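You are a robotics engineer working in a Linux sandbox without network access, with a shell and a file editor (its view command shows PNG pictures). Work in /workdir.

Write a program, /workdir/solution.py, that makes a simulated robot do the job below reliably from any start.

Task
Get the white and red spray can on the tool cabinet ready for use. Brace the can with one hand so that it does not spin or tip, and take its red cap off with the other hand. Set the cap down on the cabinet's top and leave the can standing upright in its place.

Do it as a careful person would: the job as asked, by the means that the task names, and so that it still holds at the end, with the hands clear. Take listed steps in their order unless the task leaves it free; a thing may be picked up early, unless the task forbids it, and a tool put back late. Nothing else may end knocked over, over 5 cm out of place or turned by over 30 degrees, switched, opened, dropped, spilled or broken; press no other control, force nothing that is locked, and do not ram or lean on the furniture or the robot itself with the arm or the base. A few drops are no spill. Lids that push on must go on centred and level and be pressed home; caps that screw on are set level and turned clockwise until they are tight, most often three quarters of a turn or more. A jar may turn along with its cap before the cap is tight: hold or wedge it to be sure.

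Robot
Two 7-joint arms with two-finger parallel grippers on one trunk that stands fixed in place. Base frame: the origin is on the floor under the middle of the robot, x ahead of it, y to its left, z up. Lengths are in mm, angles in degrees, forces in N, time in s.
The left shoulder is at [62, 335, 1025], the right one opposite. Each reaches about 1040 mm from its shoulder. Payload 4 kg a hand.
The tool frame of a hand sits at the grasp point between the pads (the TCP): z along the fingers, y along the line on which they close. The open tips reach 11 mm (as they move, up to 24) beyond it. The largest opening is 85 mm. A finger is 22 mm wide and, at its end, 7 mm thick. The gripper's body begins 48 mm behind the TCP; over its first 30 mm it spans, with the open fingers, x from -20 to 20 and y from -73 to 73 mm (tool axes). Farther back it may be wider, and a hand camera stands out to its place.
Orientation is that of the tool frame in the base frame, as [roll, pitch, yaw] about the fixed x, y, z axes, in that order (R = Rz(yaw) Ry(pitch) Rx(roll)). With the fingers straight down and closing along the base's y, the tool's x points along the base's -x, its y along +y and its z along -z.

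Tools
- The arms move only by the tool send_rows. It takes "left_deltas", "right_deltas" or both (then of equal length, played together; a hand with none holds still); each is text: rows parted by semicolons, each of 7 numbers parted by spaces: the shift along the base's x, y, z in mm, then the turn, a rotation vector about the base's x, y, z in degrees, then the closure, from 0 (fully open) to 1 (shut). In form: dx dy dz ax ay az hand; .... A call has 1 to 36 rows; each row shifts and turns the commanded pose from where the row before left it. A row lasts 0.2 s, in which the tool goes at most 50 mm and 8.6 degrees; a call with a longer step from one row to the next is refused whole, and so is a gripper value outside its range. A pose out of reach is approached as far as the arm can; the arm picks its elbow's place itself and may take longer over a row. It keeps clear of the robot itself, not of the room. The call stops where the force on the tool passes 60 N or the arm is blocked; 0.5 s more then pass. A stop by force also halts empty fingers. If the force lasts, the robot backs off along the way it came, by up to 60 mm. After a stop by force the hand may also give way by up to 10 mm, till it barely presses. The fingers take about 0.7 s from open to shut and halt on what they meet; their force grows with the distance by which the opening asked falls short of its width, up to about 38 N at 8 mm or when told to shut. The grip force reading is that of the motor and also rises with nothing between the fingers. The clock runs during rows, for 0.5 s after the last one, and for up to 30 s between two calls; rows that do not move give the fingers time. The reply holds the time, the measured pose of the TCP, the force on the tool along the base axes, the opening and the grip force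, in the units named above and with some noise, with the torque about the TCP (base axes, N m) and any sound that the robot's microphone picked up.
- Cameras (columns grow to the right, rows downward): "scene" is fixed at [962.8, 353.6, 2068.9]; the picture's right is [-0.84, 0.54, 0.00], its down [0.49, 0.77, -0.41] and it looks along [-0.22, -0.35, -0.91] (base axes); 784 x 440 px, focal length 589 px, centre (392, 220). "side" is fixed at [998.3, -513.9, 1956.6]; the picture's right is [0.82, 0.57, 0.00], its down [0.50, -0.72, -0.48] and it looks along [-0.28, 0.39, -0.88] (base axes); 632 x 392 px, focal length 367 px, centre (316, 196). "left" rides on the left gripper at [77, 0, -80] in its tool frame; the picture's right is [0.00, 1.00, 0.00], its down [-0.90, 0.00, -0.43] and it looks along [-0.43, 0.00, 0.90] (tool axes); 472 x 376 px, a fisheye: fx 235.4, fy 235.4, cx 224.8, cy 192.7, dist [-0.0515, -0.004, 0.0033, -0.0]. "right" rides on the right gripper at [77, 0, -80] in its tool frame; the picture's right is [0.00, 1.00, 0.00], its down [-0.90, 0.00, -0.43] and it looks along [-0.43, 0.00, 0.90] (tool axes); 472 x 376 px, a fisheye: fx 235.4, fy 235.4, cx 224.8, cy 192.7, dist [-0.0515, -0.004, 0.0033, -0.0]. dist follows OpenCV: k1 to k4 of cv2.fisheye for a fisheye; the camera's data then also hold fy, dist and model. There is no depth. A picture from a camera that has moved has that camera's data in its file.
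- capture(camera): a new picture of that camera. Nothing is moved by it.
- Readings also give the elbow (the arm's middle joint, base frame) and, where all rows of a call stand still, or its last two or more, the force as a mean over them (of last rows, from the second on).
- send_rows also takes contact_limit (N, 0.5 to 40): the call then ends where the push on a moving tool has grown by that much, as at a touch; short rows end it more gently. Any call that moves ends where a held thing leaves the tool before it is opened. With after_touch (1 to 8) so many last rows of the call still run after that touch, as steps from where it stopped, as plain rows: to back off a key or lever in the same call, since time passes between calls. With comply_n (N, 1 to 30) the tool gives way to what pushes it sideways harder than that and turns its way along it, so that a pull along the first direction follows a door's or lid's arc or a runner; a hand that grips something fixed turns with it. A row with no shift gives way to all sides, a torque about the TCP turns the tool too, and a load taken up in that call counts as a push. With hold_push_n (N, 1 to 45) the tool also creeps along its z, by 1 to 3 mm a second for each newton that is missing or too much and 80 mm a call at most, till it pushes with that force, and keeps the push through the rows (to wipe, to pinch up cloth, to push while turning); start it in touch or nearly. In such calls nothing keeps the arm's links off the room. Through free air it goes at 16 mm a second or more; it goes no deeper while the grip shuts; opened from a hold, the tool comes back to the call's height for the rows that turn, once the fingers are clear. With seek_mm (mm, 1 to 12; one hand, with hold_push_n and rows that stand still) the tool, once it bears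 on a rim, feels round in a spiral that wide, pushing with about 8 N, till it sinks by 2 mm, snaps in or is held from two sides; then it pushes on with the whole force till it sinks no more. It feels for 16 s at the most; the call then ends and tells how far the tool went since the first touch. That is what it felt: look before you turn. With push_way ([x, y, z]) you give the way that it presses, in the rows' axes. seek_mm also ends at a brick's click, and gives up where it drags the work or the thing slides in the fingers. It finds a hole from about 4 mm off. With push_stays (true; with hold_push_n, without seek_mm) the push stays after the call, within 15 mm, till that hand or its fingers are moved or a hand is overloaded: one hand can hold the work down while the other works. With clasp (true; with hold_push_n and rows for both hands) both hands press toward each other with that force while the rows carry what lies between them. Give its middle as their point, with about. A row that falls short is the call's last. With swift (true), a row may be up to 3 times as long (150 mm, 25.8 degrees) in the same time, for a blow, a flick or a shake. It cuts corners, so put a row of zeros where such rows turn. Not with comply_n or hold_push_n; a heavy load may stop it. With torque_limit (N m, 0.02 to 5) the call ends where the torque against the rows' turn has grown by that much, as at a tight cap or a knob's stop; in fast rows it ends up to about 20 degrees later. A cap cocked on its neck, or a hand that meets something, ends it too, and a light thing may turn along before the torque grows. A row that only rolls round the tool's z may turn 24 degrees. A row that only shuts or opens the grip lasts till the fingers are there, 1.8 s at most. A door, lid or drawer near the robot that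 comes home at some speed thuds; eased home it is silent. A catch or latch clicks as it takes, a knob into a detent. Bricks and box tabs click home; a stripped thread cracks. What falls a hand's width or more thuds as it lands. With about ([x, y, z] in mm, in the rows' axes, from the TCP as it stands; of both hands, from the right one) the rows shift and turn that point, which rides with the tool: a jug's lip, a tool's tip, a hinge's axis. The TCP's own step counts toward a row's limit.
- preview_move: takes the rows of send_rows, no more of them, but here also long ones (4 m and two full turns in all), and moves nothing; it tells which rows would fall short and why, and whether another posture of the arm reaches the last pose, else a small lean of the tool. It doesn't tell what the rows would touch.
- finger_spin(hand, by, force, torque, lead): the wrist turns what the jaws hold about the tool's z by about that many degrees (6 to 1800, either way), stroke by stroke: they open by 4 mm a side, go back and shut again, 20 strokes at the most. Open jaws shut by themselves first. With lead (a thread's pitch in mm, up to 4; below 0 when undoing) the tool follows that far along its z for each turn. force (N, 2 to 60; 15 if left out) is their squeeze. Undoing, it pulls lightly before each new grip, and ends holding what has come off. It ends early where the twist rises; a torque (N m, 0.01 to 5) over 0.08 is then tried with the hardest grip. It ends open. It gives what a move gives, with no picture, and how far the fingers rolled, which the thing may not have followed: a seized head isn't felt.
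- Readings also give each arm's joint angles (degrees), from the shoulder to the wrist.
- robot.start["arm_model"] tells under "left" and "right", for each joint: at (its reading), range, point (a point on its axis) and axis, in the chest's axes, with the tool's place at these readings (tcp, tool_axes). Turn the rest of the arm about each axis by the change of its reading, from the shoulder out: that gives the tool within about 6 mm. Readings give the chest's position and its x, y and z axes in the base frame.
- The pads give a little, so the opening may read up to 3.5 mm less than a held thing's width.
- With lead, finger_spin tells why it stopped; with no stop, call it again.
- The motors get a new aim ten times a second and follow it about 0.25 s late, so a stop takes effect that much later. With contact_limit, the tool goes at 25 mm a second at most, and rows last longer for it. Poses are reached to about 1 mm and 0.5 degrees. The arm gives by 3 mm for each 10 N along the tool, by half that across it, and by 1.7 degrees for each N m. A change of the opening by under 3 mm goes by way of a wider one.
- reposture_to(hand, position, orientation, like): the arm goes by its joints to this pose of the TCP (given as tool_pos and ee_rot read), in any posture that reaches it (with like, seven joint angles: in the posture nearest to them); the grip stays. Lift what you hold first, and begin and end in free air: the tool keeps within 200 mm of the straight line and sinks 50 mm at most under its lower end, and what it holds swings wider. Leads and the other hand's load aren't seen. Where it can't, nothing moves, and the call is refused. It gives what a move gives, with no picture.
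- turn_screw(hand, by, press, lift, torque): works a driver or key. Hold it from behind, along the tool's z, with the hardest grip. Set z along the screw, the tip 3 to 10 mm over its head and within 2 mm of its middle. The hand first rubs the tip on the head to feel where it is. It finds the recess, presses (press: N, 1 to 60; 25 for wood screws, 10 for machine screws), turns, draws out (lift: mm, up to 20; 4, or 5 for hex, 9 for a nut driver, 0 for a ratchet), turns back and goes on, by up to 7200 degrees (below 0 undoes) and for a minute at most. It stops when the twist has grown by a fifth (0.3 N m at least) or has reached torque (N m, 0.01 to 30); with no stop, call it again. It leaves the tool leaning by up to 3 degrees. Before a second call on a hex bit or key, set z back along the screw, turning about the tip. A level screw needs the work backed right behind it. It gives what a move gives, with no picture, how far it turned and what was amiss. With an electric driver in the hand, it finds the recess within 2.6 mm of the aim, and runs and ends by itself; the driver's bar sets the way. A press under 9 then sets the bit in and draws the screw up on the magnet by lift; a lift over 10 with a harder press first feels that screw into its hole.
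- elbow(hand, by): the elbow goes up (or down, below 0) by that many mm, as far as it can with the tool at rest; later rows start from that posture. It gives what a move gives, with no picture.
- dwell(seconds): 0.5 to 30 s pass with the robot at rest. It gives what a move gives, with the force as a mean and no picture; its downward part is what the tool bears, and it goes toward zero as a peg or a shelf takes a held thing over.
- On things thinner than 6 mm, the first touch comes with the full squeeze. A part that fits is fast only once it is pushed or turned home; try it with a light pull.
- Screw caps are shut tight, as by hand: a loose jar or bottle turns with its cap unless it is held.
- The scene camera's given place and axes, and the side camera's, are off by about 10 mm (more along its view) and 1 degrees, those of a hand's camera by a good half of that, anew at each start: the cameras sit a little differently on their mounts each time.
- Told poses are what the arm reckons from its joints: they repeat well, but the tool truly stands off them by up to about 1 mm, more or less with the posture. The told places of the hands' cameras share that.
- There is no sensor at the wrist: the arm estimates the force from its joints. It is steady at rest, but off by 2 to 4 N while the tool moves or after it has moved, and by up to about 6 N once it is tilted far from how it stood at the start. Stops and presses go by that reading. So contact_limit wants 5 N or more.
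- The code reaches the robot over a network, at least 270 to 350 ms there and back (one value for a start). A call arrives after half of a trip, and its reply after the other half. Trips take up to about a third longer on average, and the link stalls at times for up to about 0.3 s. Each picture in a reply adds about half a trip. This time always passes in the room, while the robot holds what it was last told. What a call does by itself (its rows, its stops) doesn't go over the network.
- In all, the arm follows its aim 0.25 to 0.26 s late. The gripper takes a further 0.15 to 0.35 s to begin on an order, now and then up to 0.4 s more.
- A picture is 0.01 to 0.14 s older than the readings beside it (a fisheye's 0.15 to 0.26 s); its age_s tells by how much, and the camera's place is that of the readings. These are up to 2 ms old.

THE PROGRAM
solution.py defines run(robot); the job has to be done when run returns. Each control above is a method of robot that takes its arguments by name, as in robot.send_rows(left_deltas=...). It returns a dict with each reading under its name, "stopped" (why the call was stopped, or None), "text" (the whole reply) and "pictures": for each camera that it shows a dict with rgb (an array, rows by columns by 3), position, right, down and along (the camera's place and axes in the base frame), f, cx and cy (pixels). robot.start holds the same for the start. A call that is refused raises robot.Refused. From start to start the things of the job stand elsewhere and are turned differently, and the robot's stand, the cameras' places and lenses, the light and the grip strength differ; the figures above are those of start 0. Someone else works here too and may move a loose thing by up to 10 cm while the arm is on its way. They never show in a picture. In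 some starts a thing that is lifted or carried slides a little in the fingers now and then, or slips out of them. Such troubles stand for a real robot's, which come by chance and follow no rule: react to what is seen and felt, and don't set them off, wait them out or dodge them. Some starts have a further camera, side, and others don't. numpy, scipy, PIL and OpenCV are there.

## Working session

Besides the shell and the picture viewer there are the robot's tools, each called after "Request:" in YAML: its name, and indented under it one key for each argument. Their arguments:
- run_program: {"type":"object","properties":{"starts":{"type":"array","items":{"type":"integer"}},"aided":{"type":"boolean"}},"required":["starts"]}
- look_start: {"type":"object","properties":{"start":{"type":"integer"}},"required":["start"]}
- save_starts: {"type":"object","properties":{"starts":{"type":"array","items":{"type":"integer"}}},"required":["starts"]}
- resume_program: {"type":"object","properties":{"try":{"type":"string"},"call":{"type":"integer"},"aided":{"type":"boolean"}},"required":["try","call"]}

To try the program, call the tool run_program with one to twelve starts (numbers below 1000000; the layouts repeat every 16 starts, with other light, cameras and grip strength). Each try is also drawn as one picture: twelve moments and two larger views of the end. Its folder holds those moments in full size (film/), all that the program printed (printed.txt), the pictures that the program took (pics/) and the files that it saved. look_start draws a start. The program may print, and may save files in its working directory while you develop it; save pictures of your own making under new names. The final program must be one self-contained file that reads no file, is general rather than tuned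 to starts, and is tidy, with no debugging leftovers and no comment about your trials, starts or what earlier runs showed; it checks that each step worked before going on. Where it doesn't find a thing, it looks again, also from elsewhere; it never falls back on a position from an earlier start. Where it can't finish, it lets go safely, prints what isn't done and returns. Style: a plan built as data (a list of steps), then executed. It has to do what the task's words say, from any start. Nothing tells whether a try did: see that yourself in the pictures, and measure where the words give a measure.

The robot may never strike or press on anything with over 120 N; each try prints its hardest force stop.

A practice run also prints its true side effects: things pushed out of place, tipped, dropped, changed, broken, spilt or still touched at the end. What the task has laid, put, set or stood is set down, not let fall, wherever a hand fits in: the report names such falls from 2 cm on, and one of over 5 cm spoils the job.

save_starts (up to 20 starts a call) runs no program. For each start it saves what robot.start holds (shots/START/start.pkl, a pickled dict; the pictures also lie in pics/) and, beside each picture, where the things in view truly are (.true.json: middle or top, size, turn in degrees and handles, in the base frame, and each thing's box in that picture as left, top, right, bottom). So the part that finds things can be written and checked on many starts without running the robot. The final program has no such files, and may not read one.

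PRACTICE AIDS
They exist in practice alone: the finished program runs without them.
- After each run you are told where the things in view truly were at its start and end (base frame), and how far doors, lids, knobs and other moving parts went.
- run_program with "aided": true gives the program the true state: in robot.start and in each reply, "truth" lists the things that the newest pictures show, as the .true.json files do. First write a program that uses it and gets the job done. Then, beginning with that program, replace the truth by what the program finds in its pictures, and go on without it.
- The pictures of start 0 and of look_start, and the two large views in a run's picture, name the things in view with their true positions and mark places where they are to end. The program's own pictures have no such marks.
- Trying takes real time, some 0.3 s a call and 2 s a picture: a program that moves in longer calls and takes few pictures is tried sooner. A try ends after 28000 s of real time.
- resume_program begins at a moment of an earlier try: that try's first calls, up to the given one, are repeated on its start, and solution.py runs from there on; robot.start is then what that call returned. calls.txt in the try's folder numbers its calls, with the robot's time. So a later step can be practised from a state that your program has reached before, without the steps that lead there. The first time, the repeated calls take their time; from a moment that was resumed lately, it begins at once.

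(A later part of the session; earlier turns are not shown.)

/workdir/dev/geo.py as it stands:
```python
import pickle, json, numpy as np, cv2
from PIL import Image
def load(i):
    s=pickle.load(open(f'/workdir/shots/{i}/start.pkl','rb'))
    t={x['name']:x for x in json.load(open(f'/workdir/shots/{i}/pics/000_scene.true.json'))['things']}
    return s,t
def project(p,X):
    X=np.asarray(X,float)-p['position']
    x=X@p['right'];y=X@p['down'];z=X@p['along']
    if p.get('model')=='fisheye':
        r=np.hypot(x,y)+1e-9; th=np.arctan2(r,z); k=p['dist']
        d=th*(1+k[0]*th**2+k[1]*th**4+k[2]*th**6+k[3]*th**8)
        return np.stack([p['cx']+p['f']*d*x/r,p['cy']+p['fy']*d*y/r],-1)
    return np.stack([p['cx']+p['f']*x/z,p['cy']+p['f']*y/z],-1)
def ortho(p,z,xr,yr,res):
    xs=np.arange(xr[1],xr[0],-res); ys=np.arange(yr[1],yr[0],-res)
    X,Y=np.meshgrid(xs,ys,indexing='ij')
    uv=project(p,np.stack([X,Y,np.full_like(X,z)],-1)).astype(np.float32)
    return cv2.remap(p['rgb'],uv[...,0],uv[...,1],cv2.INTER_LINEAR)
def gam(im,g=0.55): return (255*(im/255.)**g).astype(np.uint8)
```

View /tmp/o.png

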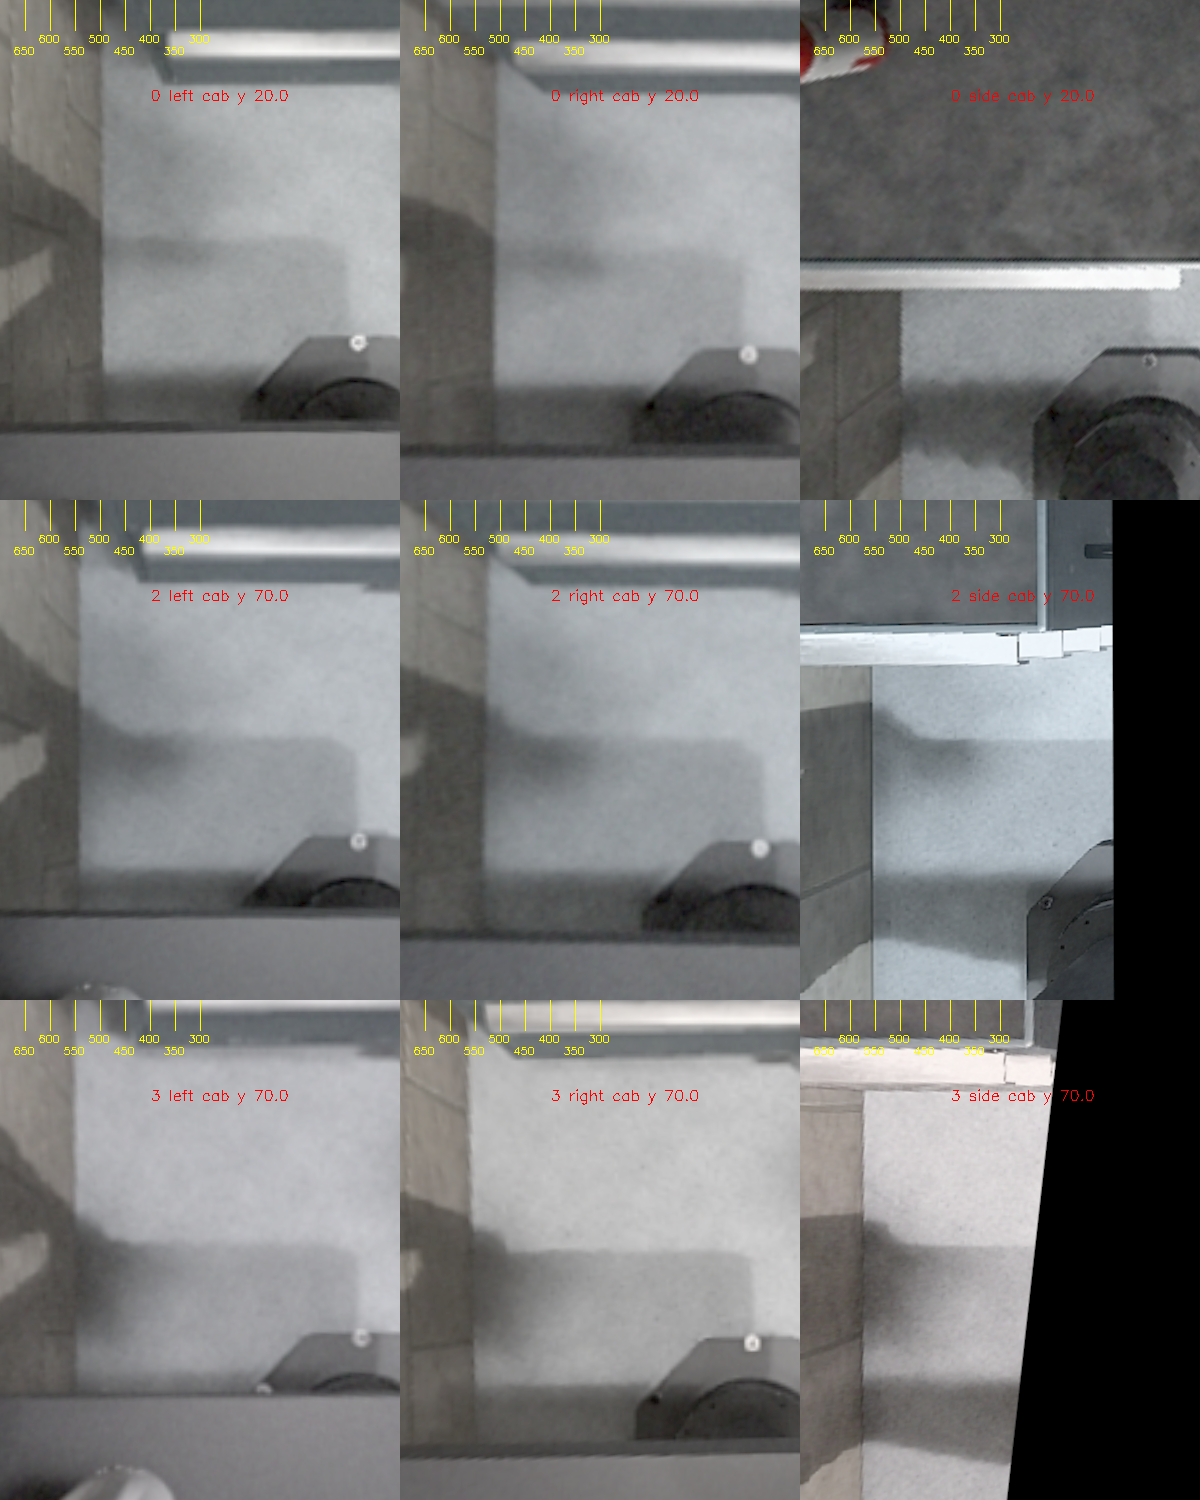

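View /tmp/m_side0.png

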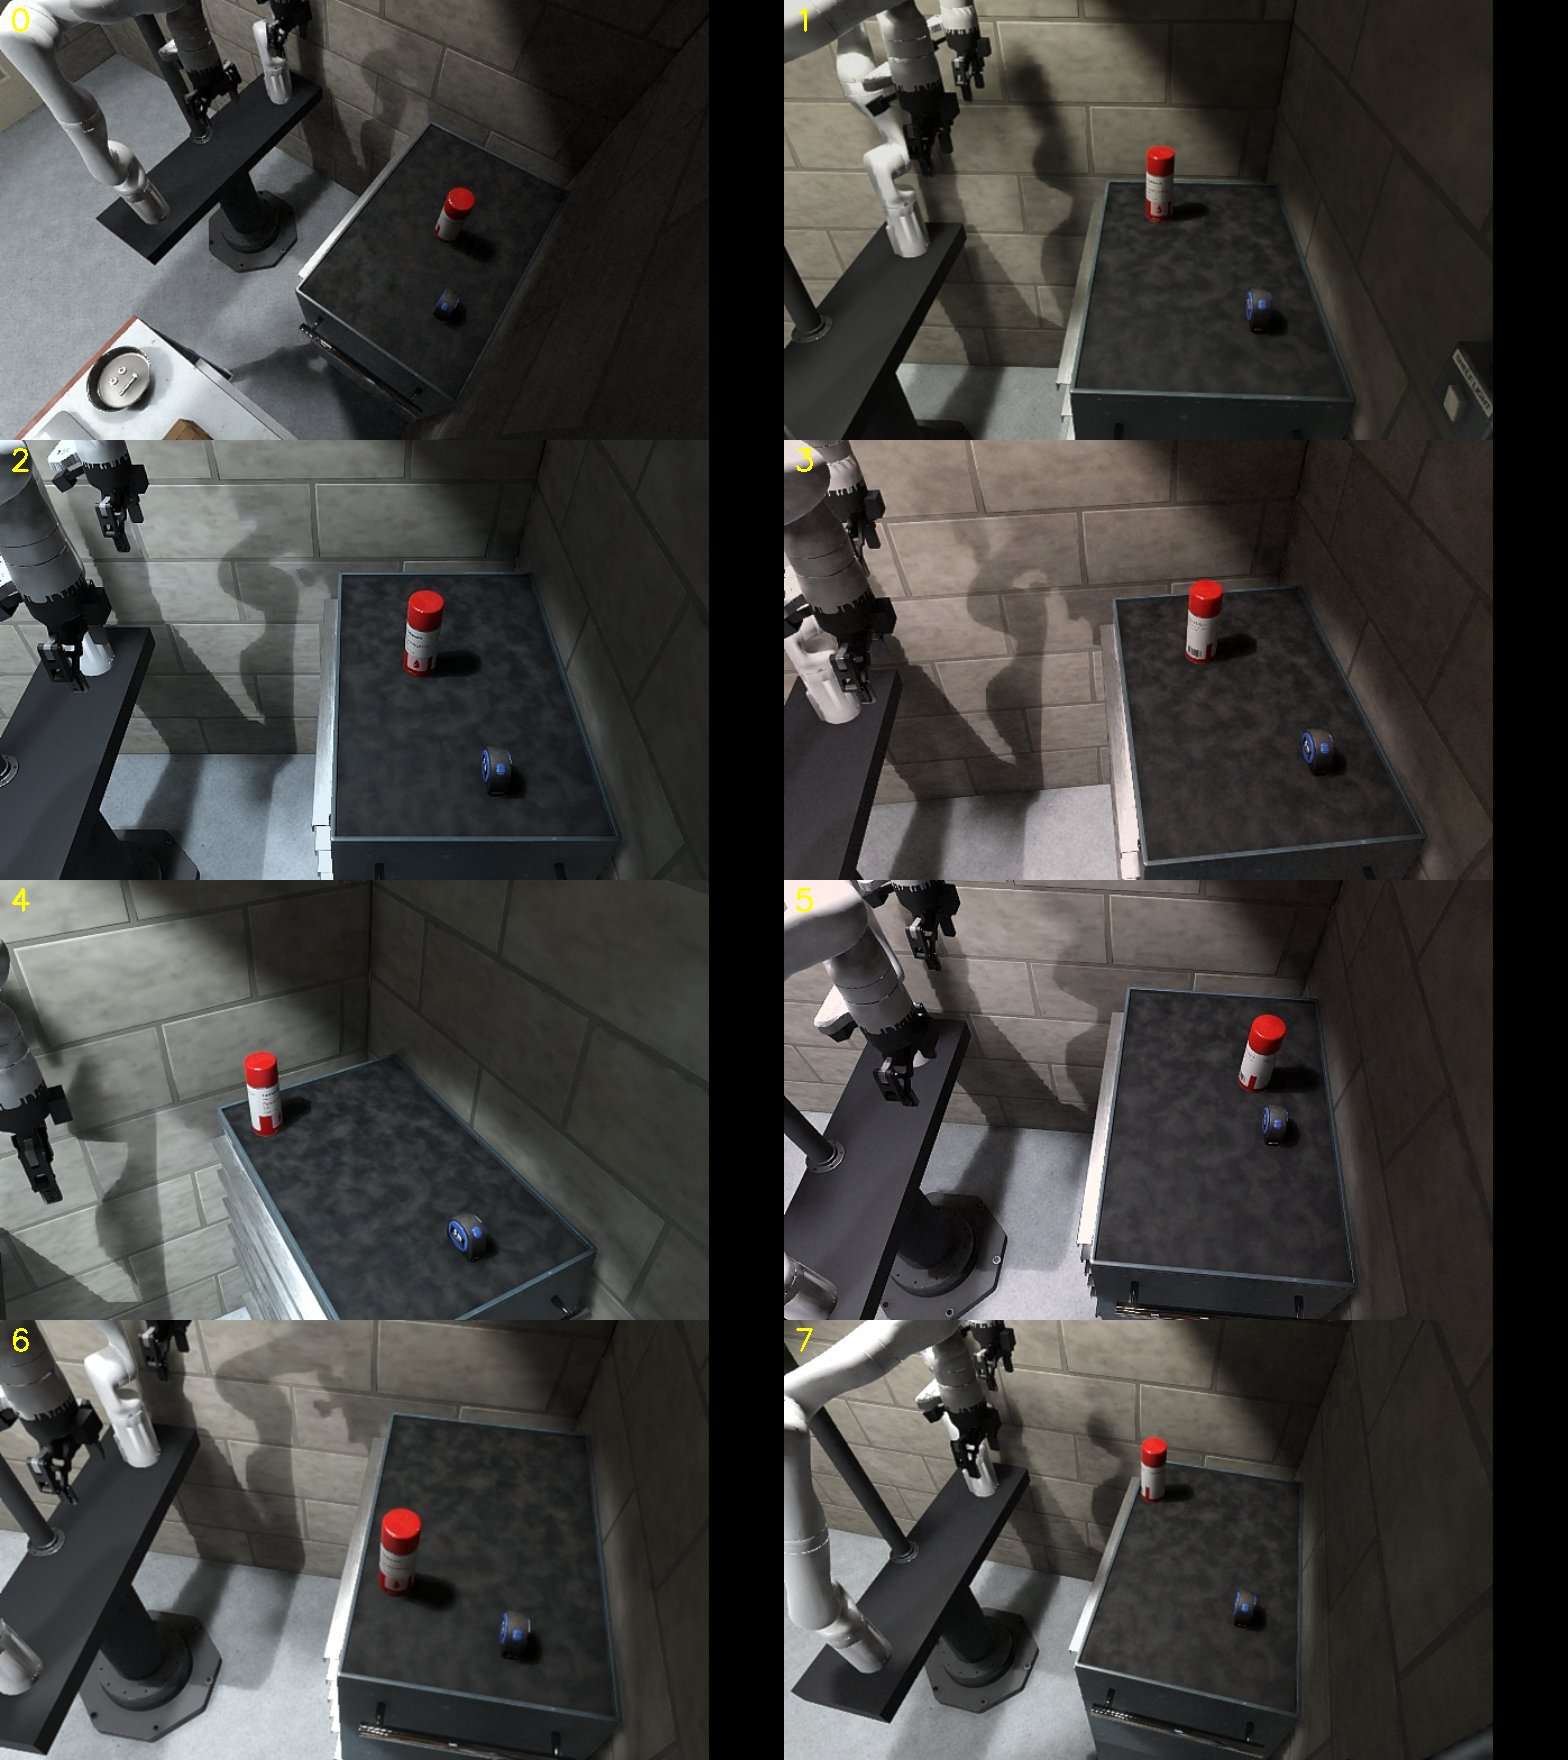

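```bash
cd /workdir; cat > dev/kin.py <<'E'
import numpy as np, cv2
from scipy.spatial.transform import Rotation as Rot

def hand_axes(yaw, pitch):
    a, p = np.radians([yaw, pitch])
    z = np.array([np.cos(p)*np.cos(a), np.cos(p)*np.sin(a), -np.sin(p)])
    x = np.array([np.sin(p)*np.cos(a), np.sin(p)*np.sin(a), np.cos(p)])
    return np.column_stack([x, np.cross(z, x), z])

class Arm:
    def __init__(self, start, hand):
        m = start["arm_model"][hand]
        chest = np.array(start["chest position"]); A = np.array(start["chest axes"]).T
        self.at = np.array(m["at"]); self.range = np.array(m["range"])
        ax = np.array(m["axis"]) @ A.T
        self.axis = ax/np.linalg.norm(ax,axis=1)[:,None]
        self.point = np.array(m["point"]) @ A.T + chest
        self.tcp = A @ m["tcp"] + chest
        self.R = Rot.from_matrix(A @ np.array(m["tool_axes"]).T).as_matrix()
    def fk(self, q):
        R = np.eye(3); t = np.zeros(3); pts=[]; axs=[]
        for a,p,d in zip(self.axis,self.point,np.radians(q-self.at)):
            pts.append(R@p+t); axs.append(R@a)
            S = cv2.Rodrigues(a*d)[0]
            t = t + R@(p-S@p); R = R@S
        return R@self.tcp+t, R@self.R, np.array(pts), np.array(axs)
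    def ik(self, pos, R, q, rest=None, n=60):
        q = np.array(q,float); W=300.
        for i in range(n):
            p,Rc,pts,axs = self.fk(q)
            e = np.r_[pos-p, W*cv2.Rodrigues(R@Rc.T)[0].ravel()]
            J = np.vstack([np.cross(axs,p-pts).T, W*axs.T])
            Ji = J.T@np.linalg.inv(J@J.T+ (25+np.linalg.norm(e)*5)*np.eye(6))
            dq = np.degrees(Ji@e)
            if rest is not None and i<n-15:
                dq += 0.3*(np.eye(7)-np.linalg.pinv(J)@J)@(rest-q)
            dq *= min(1,20/(np.abs(dq).max()+1e-9))
            q = np.clip(q+dq,self.range[:,0]+3,self.range[:,1]-3)
            if np.abs(dq).max()<0.02: break
        p,Rc,_,_ = self.fk(q)
        return q, np.linalg.norm(np.r_[pos-p, W*cv2.Rodrigues(R@Rc.T)[0].ravel()])
E
cat > /tmp/a.py <<'E'
import sys; sys.path.insert(0,'/workdir/dev')
from geo import *; from kin import *
np.set_printoptions(precision=1,suppress=True,linewidth=200)
s,t=load(12)
for h in ['left','right']:
    a=Arm(s,h)
    p,R,pts,axs=a.fk(np.zeros(7)); print(h,p,R,pts,axs,sep='\n')
    for i in range(16):
        s2,_=load(i); p,R,pts,_=a.fk(np.array(s2[h+'_joint angles'])); print(i,np.array(s2[h+'_joint angles']),p-s2[h+'_tool_pos'],pts[3]-s2[h+'_elbow'], np.array(s2[h+'_elbow']))
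can=np.array(t['penetrating oil can']['centre'])
for h,yaw,pitch,z in [('left',-35,8,1015),('right',35,35,1114)]:
    a=Arm(s,h); R=hand_axes(yaw,pitch)
    for back in [150,0]:
        pos=np.array([can[0],can[1],z])-back*R[:,2]
        rest=np.array([20,30,0,90,0,-30,0.])
        q,e=a.ik(pos,R,rest,rest); print(h,back,q,e,a.fk(q)[2][3])
E
python3 /tmp/a.py
```

```text
left
[  60.1  328.6 2069.6]
[[-1. -0. -0.]
 [ 0. -1.  0.]
 [-0.  0.  1.]]
[[  60.3  329.9  896.6]
 [  60.2  335.3 1025. ]
 [  60.3  341.7 1235.4]
 [  60.2  335.3 1445.7]
 [  60.2  328.9 1654.2]
 [  60.2  328.7 1760.1]
 [  60.2  328.6 1927.5]]
[[ 0.  0. -1.]
 [ 0.  1.  0.]
 [ 0. -0.  1.]
 [ 0.  1. -0.]
 [-0. -0.  1.]
 [ 0.  1.  0.]
 [-0.  0.  1.]]
0 [ 25.6   6.1  -8.3  65.7   0.9 108.3 146.5] [-0.1 -0.5 -0.1] [ 0.1 -0.   0.5] [ 102.   315.9 1442.9]
1 [ 26.5  -4.2  21.2  75.8   1.6 108.  175.1] [0.2 0.2 0.8] [ 0.4 -0.2 -0.3] [  36.9  348.  1445.1]
2 [ 23.6  -0.1  -3.6  72.2  -0.2 107.7 152.9] [0.8 0.3 0.2] [ 0.5  0.3 -0.4] [  60.9  335.  1446.1]
3 [ 49.5  -7.7  22.1  78.7   3.1 108.4 153.4] [ 0.  -0.3  0.1] [-0.6 -0.2  0.1] [  30.2  375.  1442.1]
4 [ -96.3  -18.5  -61.4   75.3  -17.7  112.8 -150.8] [ 0.5 -0.3  0.2] [-0.4 -0.1  0.2] [  67.2  191.  1422. ]
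5 [ 29.8   1.9   1.5  65.9  -0.1 112.2 151.6] [-0.2  0.1  0.3] [0.2 0.6 0.5] [  75.  327. 1445.]
6 [ 32.2   9.9  -4.6  61.    1.  109.1 143.4] [0.4 0.5 0.2] [-0.   0.1  0.6] [ 123.9  296.1 1438.9]
7 [ 33.8  -5.6  10.1  72.7   1.1 112.8 156.6] [-0.1  0.4  0.5] [ 0.2 -0.3 -0.2] [  29.9  357.  1444. ]
8 [ 29.9   6.1  -3.3  65.5   0.3 108.3 146.9] [ 0.3 -0.1  0.5] [0.5 0.5 0.3] [ 100.9  312.  1443.1]
9 [ 33.6  10.9  -4.   59.9   0.8 109.2 142.8] [-0.1 -0.8  0.2] [ 0.1 -0.4  0.2] [ 129.  291. 1438.]
10 [ -63.8   -8.7  -48.2   76.6   -6.8  109.  -166.3] [0.5 0.1 0.3] [ 0.2 -0.   0.1] [  23.1  271.9 1440.1]
11 [ 43.2  19.8   0.1  47.5   0.  112.7 136.9] [ 0.  -0.1  0.3] [-0.3  0.2 -0.3] [ 168.1  236.  1421.1]
12 [ 29.2  10.3  -9.   60.7   1.7 109.1 142.5] [0.1 0.  0.4] [-0.3  0.5  0. ] [ 128.   297.9 1439.1]
13 [ 31.    3.8   0.2  68.1   0.  108.  149.1] [ 0.1 -0.1  0.4] [ 0.   0.  -0.2] [  86.9  320.1 1445. ]
14 [ 32.3   1.5   3.6  70.6   0.  107.9 151.1] [0.2 0.5 0.5] [-0.2  0.3  0.6] [  73.   328.1 1445. ]
15 [ 48.9  -4.   21.6  75.7   1.5 108.  153.1] [0.4 0.4 0.6] [-0.2  0.2 -0.1] [  47.1  353.9 1445. ]
right
[  60.  -328.8 2069.6]
[[-1. -0. -0.]
 [ 0. -1. -0.]
 [-0. -0.  1.]]
[[  60.1 -330.1  896.6]
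 [  60.1 -335.5 1025. ]
 [  60.1 -341.9 1235.3]
 [  60.1 -335.5 1445.8]
 [  60.2 -329.1 1654.2]
 [  60.1 -329.  1760.1]
 [  60.  -328.8 1927.5]]
[[ 0.  0.  1.]
 [ 0.  1.  0.]
 [ 0.  0. -1.]
 [ 0.  1. -0.]
 [ 0. -0. -1.]
 [ 0.  1.  0.]
 [ 0.  0. -1.]]
0 [ 30.8   8.2  -4.4  63.2   0.7 108.7 145. ] [ 0.2 -0.4 -0.2] [-0.1 -0.3  0.4] [ 114.1 -304.  1441.1]
1 [ 43.5  20.5  -0.1  46.4   0.  113.1 136.3] [ 0.2 -0.5  0.1] [0.7 0.4 0.1] [ 170. -233. 1419.]
2 [ 31.5   8.1  -3.5  63.2   0.5 108.6 145.2] [ 0.6 -0.   0.5] [0.3 0.1 0.7] [ 112.9 -304.1 1440.9]
3 [ 38.3  15.2  -2.4  54.1   0.6 110.7 139.6] [-0.5  0.   0.7] [-0.  -0.3  0.1] [ 149.9 -265.9 1431. ]
4 [ 45.9  24.2  -0.3  40.7   0.1 114.9 133.7] [ 0.1 -0.2  0.4] [ 0.1  0.1 -0.3] [ 183.9 -210.2 1409.1]
5 [ 36.   13.5  -3.8  56.4   1.  110.1 140.7] [ 0.1 -0.6  0.3] [ 0.5 -0.   0.3] [ 141.9 -277.  1434. ]
6 [ 29.1   0.8   0.7  71.3   0.  107.9 151.7] [0.2 0.2 0.4] [-0.2 -0.  -0.3] [  68.1 -331.9 1446. ]
7 [ 42.8  19.7  -0.4  47.7   0.1 112.6 136.8] [ 0.3  0.3 -0. ] [0.8 0.1 0.4] [ 167.1 -237.9 1420.8]
8 [ 30.2   7.1  -4.   64.5   0.5 108.5 146. ] [ 0.2 -0.   0.1] [0.6 0.2 0.7] [ 106.8 -309.1 1441.9]
9 [ 94.2 -11.6  70.2  74.5  11.5 109.  159.4] [0.4 0.2 0.5] [0.6 0.1 0.5] [  74.9 -408.  1437.9]
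10 [ 45.4  21.2   2.3  45.2  -0.9 113.5 136.4] [-0.  -0.6  0.5] [ 0.  -0.4  0.1] [ 171.  -225.  1417.1]
11 [ 80.8 -12.6  42.6  73.4   9.3 115.7 145.1] [ 0.1 -0.5  0.2] [-0.  -0.5  0.6] [  53.1 -417.2 1436. ]
12 [ 31.3   4.8  -0.3  66.9   0.  108.2 148.2] [ 0.2 -0.2  0.5] [-0.  -0.5  0.2] [  93.  -316.  1444.1]
13 [ 28.1   2.7  -0.6  63.8   0.  113.5 151.4] [ 0.4  0.2 -0.2] [-0.   0.4  0.5] [  80.1 -326.  1444.8]
14 [ 35.8  10.4  -0.5  60.4   0.1 109.1 143.6] [ 0.4 -0.4  0.4] [-0.1 -0.1 -0.1] [ 124.9 -290.  1439. ]
15 [ 39.6  16.2  -1.6  52.7   0.5 111.1 139. ] [-0.1 -0.5  0.3] [ 0.1 -0.5 -0.1] [ 153.8 -259.1 1429.2]
left 150 [  9.8  33.6  -5.9 127.9  21.9 -63.4  -3.9] 8.577242474931919e-06 [ 289.9  295.5 1375.8]
left 0 [ 16.1  45.9  -6.9 100.8  17.7 -48.4  -4.9] 1.5326782877137922e-05 [ 351.3  251.4 1318.5]
right 150 [ -2.7  13.7 -22.1  87.9 -22.   28.1  33.3] 9.411187555534936e-06 [ 156.9 -340.6 1434.4]
right 0 [  6.4  32.8 -22.3  76.1  -3.   19.2  18. ] 8.326002120385362e-06 [ 285.4 -311.  1379.9]
```

```bash
cd /workdir; cat > dev/exp_common.py <<'E'
np.set_printoptions(precision=1,suppress=True,linewidth=200)
class X:
    def __init__(s,robot):
        s.r=robot; s.st=robot.start; s.arm={h:Arm(robot.start,h) for h in('left','right')}; s.grip={'left':0,'right':0}
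    def pose(s,h): return np.array(s.st[h+'_tool_pos']),Rot.from_euler('xyz',s.st[h+'_ee_rot'],degrees=True).as_matrix()
    def log(s,tag,r):
        if 'left_tool_pos' in r: s.st=r
        print('==',tag,'t',r.get('clock'),'stopped',r.get('stopped'))
        for h in('left','right'):
            if h+'_tool_pos' in r: print('  ',h,r[h+'_tool_pos'],r[h+'_ee_rot'],'F',r[h+'_ft_force'],'T',r[h+'_ft_torque'],'w',r[h+'_grip_width'],'ff',r[h+'_finger_force'],'q',r[h+'_joint angles'],'el',r[h+'_elbow'])
        extra=[l for l in r['text'].split('\n') if not l.startswith(('left_','right_','chest','clock'))]
        print('   extra',extra,'pics',list(r.get('pictures',{})))
        for t in r.get('truth',[]) or []:
            print('   truth',t)
        return r
    def rows(s,h,pos,R=None,grip=None,step=25,n=None,still=0):
        p,R0=s.pose(h); R=R0 if R is None else R
        if grip is not None: s.grip[h]=grip
        d=np.array(pos)-p; w=Rot.from_matrix(R@R0.T).as_rotvec(degrees=True)
        n=n or max(1,int(np.ceil(max(np.linalg.norm(d)/step,np.linalg.norm(w)/6))))
        rows=[np.r_[d/n,w/n,s.grip[h]]]*n+[np.r_[np.zeros(6),s.grip[h]]]*still
        return '; '.join(' '.join(f'{v:.3f}' for v in r) for r in rows)
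    def move(s,tag,h,pos,R=None,grip=None,step=25,n=None,still=0,**k):
        return s.log(tag,s.r.send_rows(**{h+'_deltas':s.rows(h,pos,R,grip,step,n,still)},**k))
    def repo(s,h,pos,R):
        rest=np.array([20,30,0,90,0,-30,0.]); q,e=s.arm[h].ik(pos,R,rest,rest); print('like',q,e)
        return s.log('repo '+h,s.r.reposture_to(hand=h,position=list(map(float,pos)),orientation=list(map(float,Rot.from_matrix(R).as_euler('xyz',degrees=True))),like=list(map(float,q))))
    def cap(s,*c):
        for x in c: s.log('cap '+x,s.r.capture(camera=x))
E
cat > dev/exp1.py <<'E'
def run(robot):
    x=X(robot)
    print(robot.start.keys(), robot.start['truth'])
    tr=robot.start['truth']
    can=np.array([t for t in tr if 'can' in t['name']][0]['centre'])
    Rb=hand_axes(-38,8); Rc=hand_axes(38,35)
    pb=np.r_[can[:2],1015]; pc=np.r_[can[:2],1115]
    x.repo('left',pb-150*Rb[:,2]+[0,0,60],Rb)
    x.repo('right',pc-150*Rc[:,2],Rc)
    x.cap('left','right','scene','side')
    x.move('down','left',pb-110*Rb[:,2],Rb)
    x.move('in','left',pb,Rb,step=15)
    x.move('close','left',pb,Rb,grip=1,still=2)
    print(robot.preview_move(right_deltas=x.rows('right',pc,Rc,step=10))['text'])
    x.move('in','right',pc,Rc,step=15)
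    x.move('close','right',pc,Rc,grip=1,still=2)
    x.cap('left','right','scene','side')
    for i in range(8):
        r=robot.send_rows(right_deltas='0 0 3 0 0 0 1; 0 0 0 0 0 0 1; 0 0 0 0 0 0 1; 0 0 0 0 0 0 1')
        x.log(f'pull {i}',r)
        if abs(r['right_ft_force'][2])>40: break
    x.cap('left','right','scene','side')
E
cat dev/kin.py dev/exp_common.py dev/exp1.py > solution.py
```

```text
(no output)
```

Request:
run_program:
  starts: [12]
  aided: true

```text
start 12: the program ran to its end; ended at 46 s after 28 calls; force stops 0; side effects: lubricant can is still touched; lubricant can/cap is still touched; picture: runs/002_start12/film.png
truly, at the start (base frame, mm): penetrating oil can middle [754.0, -14.0, 1041.0], turned -151.0 degrees; tool cabinet top top [917.0, 20.0, 960.0], turned -90.0 degrees; lid middle [754.0, -14.0, 1113.0], turned -151.0 degrees
truly, at the end (base frame, mm): penetrating oil can middle [753.0, -14.0, 1041.0], turned -151.0 degrees; tool cabinet top top [917.0, 20.0, 960.0], turned -90.0 degrees; lid middle [753.0, -13.0, 1136.0], turned -151.0 degrees; top tool cabinet drawer middle [818.0, 20.0, 872.0], slid to 0.0 (shut 0.0, open 375.0); tape measure middle [1016.0, -153.0, 993.0], turned -90.0 degrees
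truly, parts that move: top tool cabinet drawer slides from 0 (shut) to 375 (open) mm: 0 at the start, 0 to 0 on the way, 0 at the end; second tool cabinet drawer slides from 0 (shut) to 375 (open) mm: 0 at the start, 0 to 0 on the way, 0 at the end; third tool cabinet drawer slides from 0 (shut) to 375 (open) mm: 0 at the start, 0 to 0 on the way, 0 at the end; fourth tool cabinet drawer slides from 0 (shut) to 375 (open) mm: 0 at the start, 0 to 0 on the way, 0 at the end
z': [960.0, 1027.0]}
== cap right t None stopped None
   extra ['taken'] pics ['right']
   truth {'name': 'penetrating oil can', 'centre': [753.0, -14.0, 1041.0], 'size': [66.0, 66.0, 162.0], 'yaw': -151.0, 'tilt': 0, 'foot_top_z': [960.0, 1122.0]}
   truth {'name': 'tool cabinet top', 'top': [917.0, 20.0, 960.0], 'size': [656.0, 436.0], 'yaw': -90.0}
   truth {'name': 'lid', 'centre': [753.0, -13.0, 1136.0], 'size': [66.0, 66.0, 46.0], 'yaw': -151.0, 'tilt': 0, 'foot_top_z': [1113.0, 1159.0]}
   truth {'name': 'top tool cabinet drawer', 'centre': [818.0, 20.0, 872.0], 'handles': [[655.0, 20.0, 912.0]], 'moves': 'slides', 'axis': [-1.0, 0.0, 0.0], 'now': 0.0, 'shut_open': [0.0, 375.0]}
   truth {'name': 'tape measure', 'centre': [1016.0, -153.0, 993.0], 'size': [72.0, 32.0, 67.0], 'yaw': -90.0, 'tilt': 1, 'foot_top_z': [960.0, 1027.0]}
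== cap scene t None stopped None
   extra ['taken'] pics ['scene']
   truth {'name': 'penetrating oil can', 'centre': [753.0, -14.0, 1041.0], 'size': [66.0, 66.0, 162.0], 'yaw': -151.0, 'tilt': 0, 'foot_top_z': [960.0, 1122.0]}
   truth {'name': 'tool cabinet top', 'top': [917.0, 20.0, 960.0], 'size': [656.0, 436.0], 'yaw': -90.0}
   truth {'name': 'lid', 'centre': [753.0, -13.0, 1136.0], 'size': [66.0, 66.0, 46.0], 'yaw': -151.0, 'tilt': 0, 'foot_top_z': [1113.0, 1159.0]}
   truth {'name': 'top tool cabinet drawer', 'centre': [818.0, 20.0, 872.0], 'handles': [[655.0, 20.0, 912.0]], 'moves': 'slides', 'axis': [-1.0, 0.0, 0.0], 'now': 0.0, 'shut_open': [0.0, 375.0]}
   truth {'name': 'tape measure', 'centre': [1016.0, -153.0, 993.0], 'size': [72.0, 32.0, 67.0], 'yaw': -90.0, 'tilt': 1, 'foot_top_z': [960.0, 1027.0]}
== cap side t None stopped None
   extra ['taken'] pics ['side']
   truth {'name': 'penetrating oil can', 'centre': [753.0, -14.0, 1041.0], 'size': [66.0, 66.0, 162.0], 'yaw': -151.0, 'tilt': 0, 'foot_top_z': [960.0, 1122.0]}
   truth {'name': 'tool cabinet top', 'top': [917.0, 20.0, 960.0], 'size': [656.0, 436.0], 'yaw': -90.0}
   truth {'name': 'lid', 'centre': [753.0, -13.0, 1136.0], 'size': [66.0, 66.0, 46.0], 'yaw': -151.0, 'tilt': 0, 'foot_top_z': [1113.0, 1159.0]}
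   truth {'name': 'top tool cabinet drawer', 'centre': [818.0, 20.0, 872.0], 'handles': [[655.0, 20.0, 912.0]], 'moves': 'slides', 'axis': [-1.0, 0.0, 0.0], 'now': 0.0, 'shut_open': [0.0, 375.0]}
   truth {'name': 'tape measure', 'centre': [1016.0, -153.0, 993.0], 'size': [72.0, 32.0, 67.0], 'yaw': -90.0, 'tilt': 1, 'foot_top_z': [960.0, 1027.0]}
```

```bash
cd /workdir/runs/002_start12; ls . pics | head -80; grep -v truth printed.txt | cut -c1-260; grep "'lid'" printed.txt | cut -c1-70 | uniq; cat calls.txt | cut -c1-150 | head -40
```

```text
.:
calls.txt
film
film.png
pics
printed.txt
solution.py

pics:
000_left.json
000_left.png
000_right.json
000_right.png
000_scene.json
000_scene.png
000_side.json
000_side.png
005_left.json
005_left.png
006_right.json
006_right.png
007_scene.json
007_scene.png
008_side.json
008_side.png
017_left.json
017_left.png
018_right.json
018_right.png
019_scene.json
019_scene.png
020_side.json
020_side.png
031_left.json
031_left.png
032_right.json
032_right.png
033_scene.json
033_scene.png
034_side.json
034_side.png
like [  4.9  25.2  -7.4 123.4  32.8 -52.9 -13.9] 7.494857557947225e-06
== repo left t 9.0 stopped None
   left [636.9, 77.8, 1095.5] [-180.0, -82.1, -37.9] F [-0.4, -1.3, -0.8] T [-0.05, -0.05, 0.14] w 85.0 ff 0.2 q [3.8, 25.4, -8.9, 123.5, 32.2, -52.8, -12.9] el [239.8, 324.0, 1405.0]
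   right [344.0, -153.7, 1233.0] [180.0, 0.1, 179.8] F [1.1, 0.1, -0.2] T [0.08, 0.13, 0.03] w 85.0 ff 0.0 q [31.3, 4.8, -0.4, 67.0, 0.0, 108.2, 148.2] el [93.0, -316.0, 1444.1]
   extra [] pics []
like [ -8.3  15.3 -26.7  86.3 -25.1  30.6  39.6] 1.3188151780960431e-05
== repo right t 15.4 stopped None
   left [637.0, 77.5, 1095.7] [-179.8, -82.2, -38.1] F [-0.4, 0.5, -1.3] T [-0.11, 0.0, -0.02] w 85.0 ff 0.1 q [3.8, 25.4, -8.9, 123.4, 32.2, -52.8, -12.8] el [240.0, 322.9, 1404.8]
   right [657.0, -89.6, 1201.0] [179.8, -54.9, 38.0] F [-3.3, 0.4, 4.6] T [-0.41, -0.09, -0.17] w 85.0 ff 0.3 q [-6.3, 14.9, -24.1, 86.3, -26.1, 30.9, 40.1] el [164.1, -348.0, 1432.1]
   extra [] pics []
== cap left t None stopped None
   extra ['taken'] pics ['left']
== cap right t None stopped None
   extra ['taken'] pics ['right']
== cap scene t None stopped None
   extra ['taken'] pics ['scene']
== cap side t None stopped None
   extra ['taken'] pics ['side']
== down t 18.8 stopped None
   left [668.1, 53.5, 1030.2] [179.9, -82.1, -37.9] F [-1.9, -1.5, -1.1] T [-0.05, 0.02, 0.31] w 85.0 ff 0.0 q [7.4, 37.3, -8.1, 119.5, 27.2, -58.8, -6.1] el [312.9, 302.9, 1360.0]
   right [656.9, -89.4, 1201.1] [179.8, -54.9, 38.0] F [-2.6, 0.3, 3.9] T [-0.27, -0.01, -0.11] w 85.0 ff 0.0 q [-6.3, 14.9, -24.1, 86.3, -26.1, 30.9, 40.1] el [164.0, -347.0, 1432.0]
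   extra ["left joints allow a turn about the tool's z of: [340.0, -340.0]"] pics []
== in t 21.2 stopped None
   left [754.2, -13.8, 1015.1] [179.8, -81.9, -37.8] F [-0.8, -0.8, -0.6] T [-0.12, -0.01, 0.18] w 85.0 ff 0.1 q [13.7, 46.2, -7.9, 99.7, 24.2, -47.9, -8.1] el [356.0, 263.8, 1316.0]
   right [657.1, -89.3, 1201.0] [179.8, -54.9, 38.0] F [-3.0, -0.3, 4.1] T [-0.02, -0.04, -0.18] w 85.0 ff 0.0 q [-6.3, 14.9, -24.1, 86.2, -26.1, 30.9, 40.1] el [165.0, -346.8, 1432.1]
   extra ["left joints allow a turn about the tool's z of: [340.0, -360.0]"] pics []
== close t 23.1 stopped None
   left [754.0, -14.8, 1015.9] [179.9, -81.9, -37.9] F [-0.8, -0.7, 1.8] T [-0.02, 0.0, 0.33] w 65.1 ff 27.5 q [13.8, 46.2, -7.9, 99.7, 24.0, -47.9, -8.0] el [355.8, 263.0, 1317.1]
   right [657.1, -89.4, 1201.0] [179.8, -54.9, 38.0] F [-3.0, -0.2, 4.3] T [-0.17, -0.07, -0.18] w 85.0 ff 0.1 q [-6.3, 14.9, -24.1, 86.2, -26.1, 30.9, 40.2] el [164.9, -347.9, 1432.1]
   extra ["left joints allow a turn about the tool's z of: [340.0, -360.0]"] pics []
every row is in reach
== in t 26.2 stopped None
   left [754.0, -14.8, 1015.9] [179.9, -82.0, -37.8] F [-1.2, 0.1, 2.2] T [-0.1, -0.05, 0.09] w 65.1 ff 27.4 q [13.8, 46.2, -7.9, 99.7, 24.0, -47.9, -8.0] el [355.8, 263.0, 1317.1]
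   right [754.2, -14.3, 1114.6] [-179.5, -55.1, 37.6] F [-3.2, -0.6, 4.0] T [-0.12, -0.21, -0.11] w 85.0 ff 0.0 q [7.1, 32.8, -18.4, 75.2, -18.8, 21.6, 34.2] el [285.1, -308.1, 1380.0]
   extra ["right joints allow a turn about the tool's z of: [240.0, -200.0]"] pics []
== close t 28.1 stopped None
   left [754.1, -14.3, 1015.9] [179.6, -82.0, -37.4] F [-1.2, 0.4, 2.5] T [-0.14, 0.1, 0.09] w 65.1 ff 27.7 q [13.8, 46.2, -7.9, 99.8, 23.8, -48.0, -8.0] el [355.8, 263.0, 1317.1]
   right [754.2, -15.5, 1116.7] [179.7, -54.8, 38.3] F [-1.9, -3.7, 6.0] T [-0.14, 0.07, -0.1] w 64.8 ff 27.8 q [7.4, 32.7, -17.8, 74.8, -18.3, 22.3, 34.0] el [284.1, -305.9, 1379.9]
   extra ["right joints allow a turn about the tool's z of: [240.0, -200.0]"] pics []
== cap left t None stopped None
   extra ['taken'] pics ['left']
== cap right t None stopped None
   extra ['taken'] pics ['right']
== cap scene t None stopped None
   extra ['taken'] pics ['scene']
== cap side t None stopped None
   extra ['taken'] pics ['side']
== pull 0 t 31.5 stopped None
   left [754.1, -13.7, 1016.0] [178.8, -82.1, -36.6] F [-2.2, 1.5, 2.0] T [-0.26, 0.04, 0.06] w 65.1 ff 27.6 q [13.7, 46.2, -7.9, 99.8, 23.9, -48.2, -8.0] el [355.8, 263.0, 1317.1]
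   right [754.2, -14.6, 1116.7] [179.6, -54.7, 38.5] F [-1.8, -3.9, -0.6] T [-0.09, -0.06, -0.17] w 64.8 ff 28.0 q [7.6, 32.7, -17.6, 74.6, -18.2, 22.6, 33.9] el [284.1, -305.9, 1379.9]
   extra ["right joints allow a turn about the tool's z of: [240.0, -200.0]"] pics []
== pull 1 t 33.8 stopped None
   left [753.4, -13.4, 1015.5] [179.9, -81.9, -37.8] F [-1.7, 0.9, 1.4] T [-0.17, 0.07, 0.24] w 65.1 ff 27.7 q [13.7, 46.1, -7.9, 99.9, 24.0, -47.9, -8.0] el [355.1, 264.1, 1317.0]
   right [753.3, -15.0, 1121.1] [179.8, -54.9, 38.4] F [-2.8, -0.1, 5.6] T [-0.2, 0.05, -0.12] w 64.8 ff 27.7 q [7.4, 32.4, -17.8, 74.5, -18.3, 22.9, 33.9] el [283.1, -307.0, 1381.2]
   extra ["right joints allow a turn about the tool's z of: [240.0, -200.0]", 'heard: pop'] pics []
== pull 2 t 36.2 stopped None
   left [753.3, -13.6, 1015.5] [179.7, -81.9, -37.7] F [-1.4, 0.8, 1.1] T [-0.17, -0.12, 0.1] w 65.1 ff 27.8 q [13.7, 46.1, -7.9, 99.9, 24.0, -48.0, -8.0] el [355.0, 262.9, 1317.1]
   right [754.2, -13.9, 1124.6] [179.8, -54.8, 38.4] F [-3.3, 0.0, 4.4] T [-0.2, -0.2, -0.45] w 64.8 ff 27.4 q [7.8, 32.4, -17.3, 73.7, -18.1, 23.7, 33.4] el [282.1, -305.2, 1381.0]
   extra ["right joints allow a turn about the tool's z of: [240.0, -200.0]"] pics []
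== pull 3 t 37.8 stopped None
   left [753.3, -13.7, 1015.5] [179.7, -81.9, -37.7] F [-1.1, 0.7, 1.8] T [-0.09, -0.05, 0.09] w 65.1 ff 27.9 q [13.7, 46.1, -7.9, 99.9, 24.0, -48.0, -8.0] el [355.0, 262.9, 1317.1]
   right [753.8, -14.5, 1127.2] [179.8, -54.9, 38.4] F [-3.5, -0.8, 3.8] T [-0.06, -0.13, -0.11] w 64.8 ff 27.5 q [7.8, 32.2, -17.3, 73.6, -18.0, 23.9, 33.2] el [280.9, -305.1, 1382.1]
   extra ["right joints allow a turn about the tool's z of: [240.0, -200.0]"] pics []
== pull 4 t 39.4 stopped None
   left [753.3, -13.8, 1015.5] [179.8, -81.9, -37.7] F [-1.1, 0.0, 0.9] T [-0.17, -0.13, 0.17] w 65.1 ff 27.9 q [13.7, 46.1, -7.9, 99.9, 24.0, -48.0, -8.0] el [355.0, 262.9, 1317.1]
   right [753.7, -14.3, 1129.9] [179.8, -54.9, 38.4] F [-1.9, -0.5, 4.2] T [-0.18, 0.08, -0.21] w 64.8 ff 28.3 q [8.0, 32.0, -17.1, 73.2, -18.0, 24.4, 33.0] el [279.9, -304.8, 1382.0]
   extra ["right joints allow a turn about the tool's z of: [240.0, -200.0]"] pics []
== pull 5 t 41.0 stopped None
   left [753.2, -13.9, 1015.5] [179.7, -81.9, -37.7] F [-0.8, 0.2, 1.4] T [-0.17, -0.04, 0.21] w 65.1 ff 27.4 q [13.7, 46.1, -7.9, 99.9, 24.0, -48.0, -8.0] el [355.0, 262.9, 1317.1]
   right [753.7, -14.5, 1133.7] [179.8, -54.9, 38.4] F [-2.6, -0.2, 3.6] T [-0.35, 0.03, -0.2] w 64.8 ff 27.5 q [8.1, 31.9, -16.8, 72.7, -17.8, 25.0, 32.7] el [278.9, -304.1, 1383.0]
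   extra ["right joints allow a turn about the tool's z of: [240.0, -200.0]"] pics []
== pull 6 t 42.6 stopped None
   left [753.2, -13.9, 1015.5] [179.7, -81.9, -37.7] F [-0.9, -0.3, 1.3] T [-0.14, -0.04, 0.25] w 65.1 ff 27.4 q [13.7, 46.1, -7.9, 99.9, 24.0, -48.0, -8.0] el [355.0, 262.9, 1317.1]
   right [753.7, -14.3, 1136.8] [179.8, -54.9, 38.4] F [-2.4, -0.1, 2.8] T [0.0, -0.27, -0.11] w 64.8 ff 27.5 q [8.2, 31.7, -16.6, 72.4, -17.7, 25.5, 32.4] el [277.8, -303.9, 1384.0]
   extra ["right joints allow a turn about the tool's z of: [240.0, -200.0]"] pics []
== pull 7 t 44.4 stopped None
   left [753.1, -14.1, 1015.6] [179.7, -81.9, -37.7] F [-0.9, -0.4, 1.1] T [-0.06, -0.03, 0.19] w 65.1 ff 28.2 q [13.8, 46.1, -7.9, 99.9, 24.0, -48.0, -8.0] el [355.0, 262.9, 1317.1]
   right [753.4, -14.4, 1139.5] [179.8, -54.8, 38.4] F [-3.7, -0.3, 3.0] T [0.08, -0.18, -0.18] w 64.8 ff 27.7 q [8.4, 31.6, -16.5, 72.0, -17.6, 26.0, 32.2] el [277.1, -304.0, 1383.9]
   extra ["right joints allow a turn about the tool's z of: [240.0, -200.0]"] pics []
== cap left t None stopped None
   extra ['taken'] pics ['left']
== cap right t None stopped None
   extra ['taken'] pics ['right']
== cap scene t None stopped None
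   extra ['taken'] pics ['scene']
== cap side t None stopped None
   extra ['taken'] pics ['side']
dict_keys(['stopped', 'text', 'clock', 'left_tool_pos', 'left_ee_rot',
   truth {'name': 'lid', 'centre': [754.0, -14.0, 1113.0], 'size': [66
   truth {'name': 'lid', 'centre': [754.0, -13.0, 1113.0], 'size': [66
   truth {'name': 'lid', 'centre': [753.0, -13.0, 1117.0], 'size': [66
   truth {'name': 'lid', 'centre': [754.0, -12.0, 1121.0], 'size': [66
   truth {'name': 'lid', 'centre': [753.0, -13.0, 1123.0], 'size': [66
   truth {'name': 'lid', 'centre': [753.0, -13.0, 1126.0], 'size': [66
   truth {'name': 'lid', 'centre': [754.0, -13.0, 1130.0], 'size': [66
   truth {'name': 'lid', 'centre': [753.0, -13.0, 1133.0], 'size': [66
   truth {'name': 'lid', 'centre': [753.0, -13.0, 1136.0], 'size': [66
1 9.0 s reposture_to
2 15.4 s reposture_to
3 15.7 s capture
4 16.1 s capture
5 16.6 s capture
6 17.0 s capture
7 18.8 s send_rows
8 21.2 s send_rows
9 23.1 s send_rows
10 23.4 s preview_move
11 26.2 s send_rows
12 28.1 s send_rows
13 28.4 s capture
14 28.8 s capture
15 29.3 s capture
16 29.7 s capture
17 31.5 s send_rows
18 33.8 s send_rows
19 36.2 s send_rows
20 37.8 s send_rows
21 39.4 s send_rows
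22 41.0 s send_rows
23 42.6 s send_rows
24 44.4 s send_rows
25 44.6 s capture
26 45.1 s capture
27 45.5 s capture
28 45.9 s capture
```

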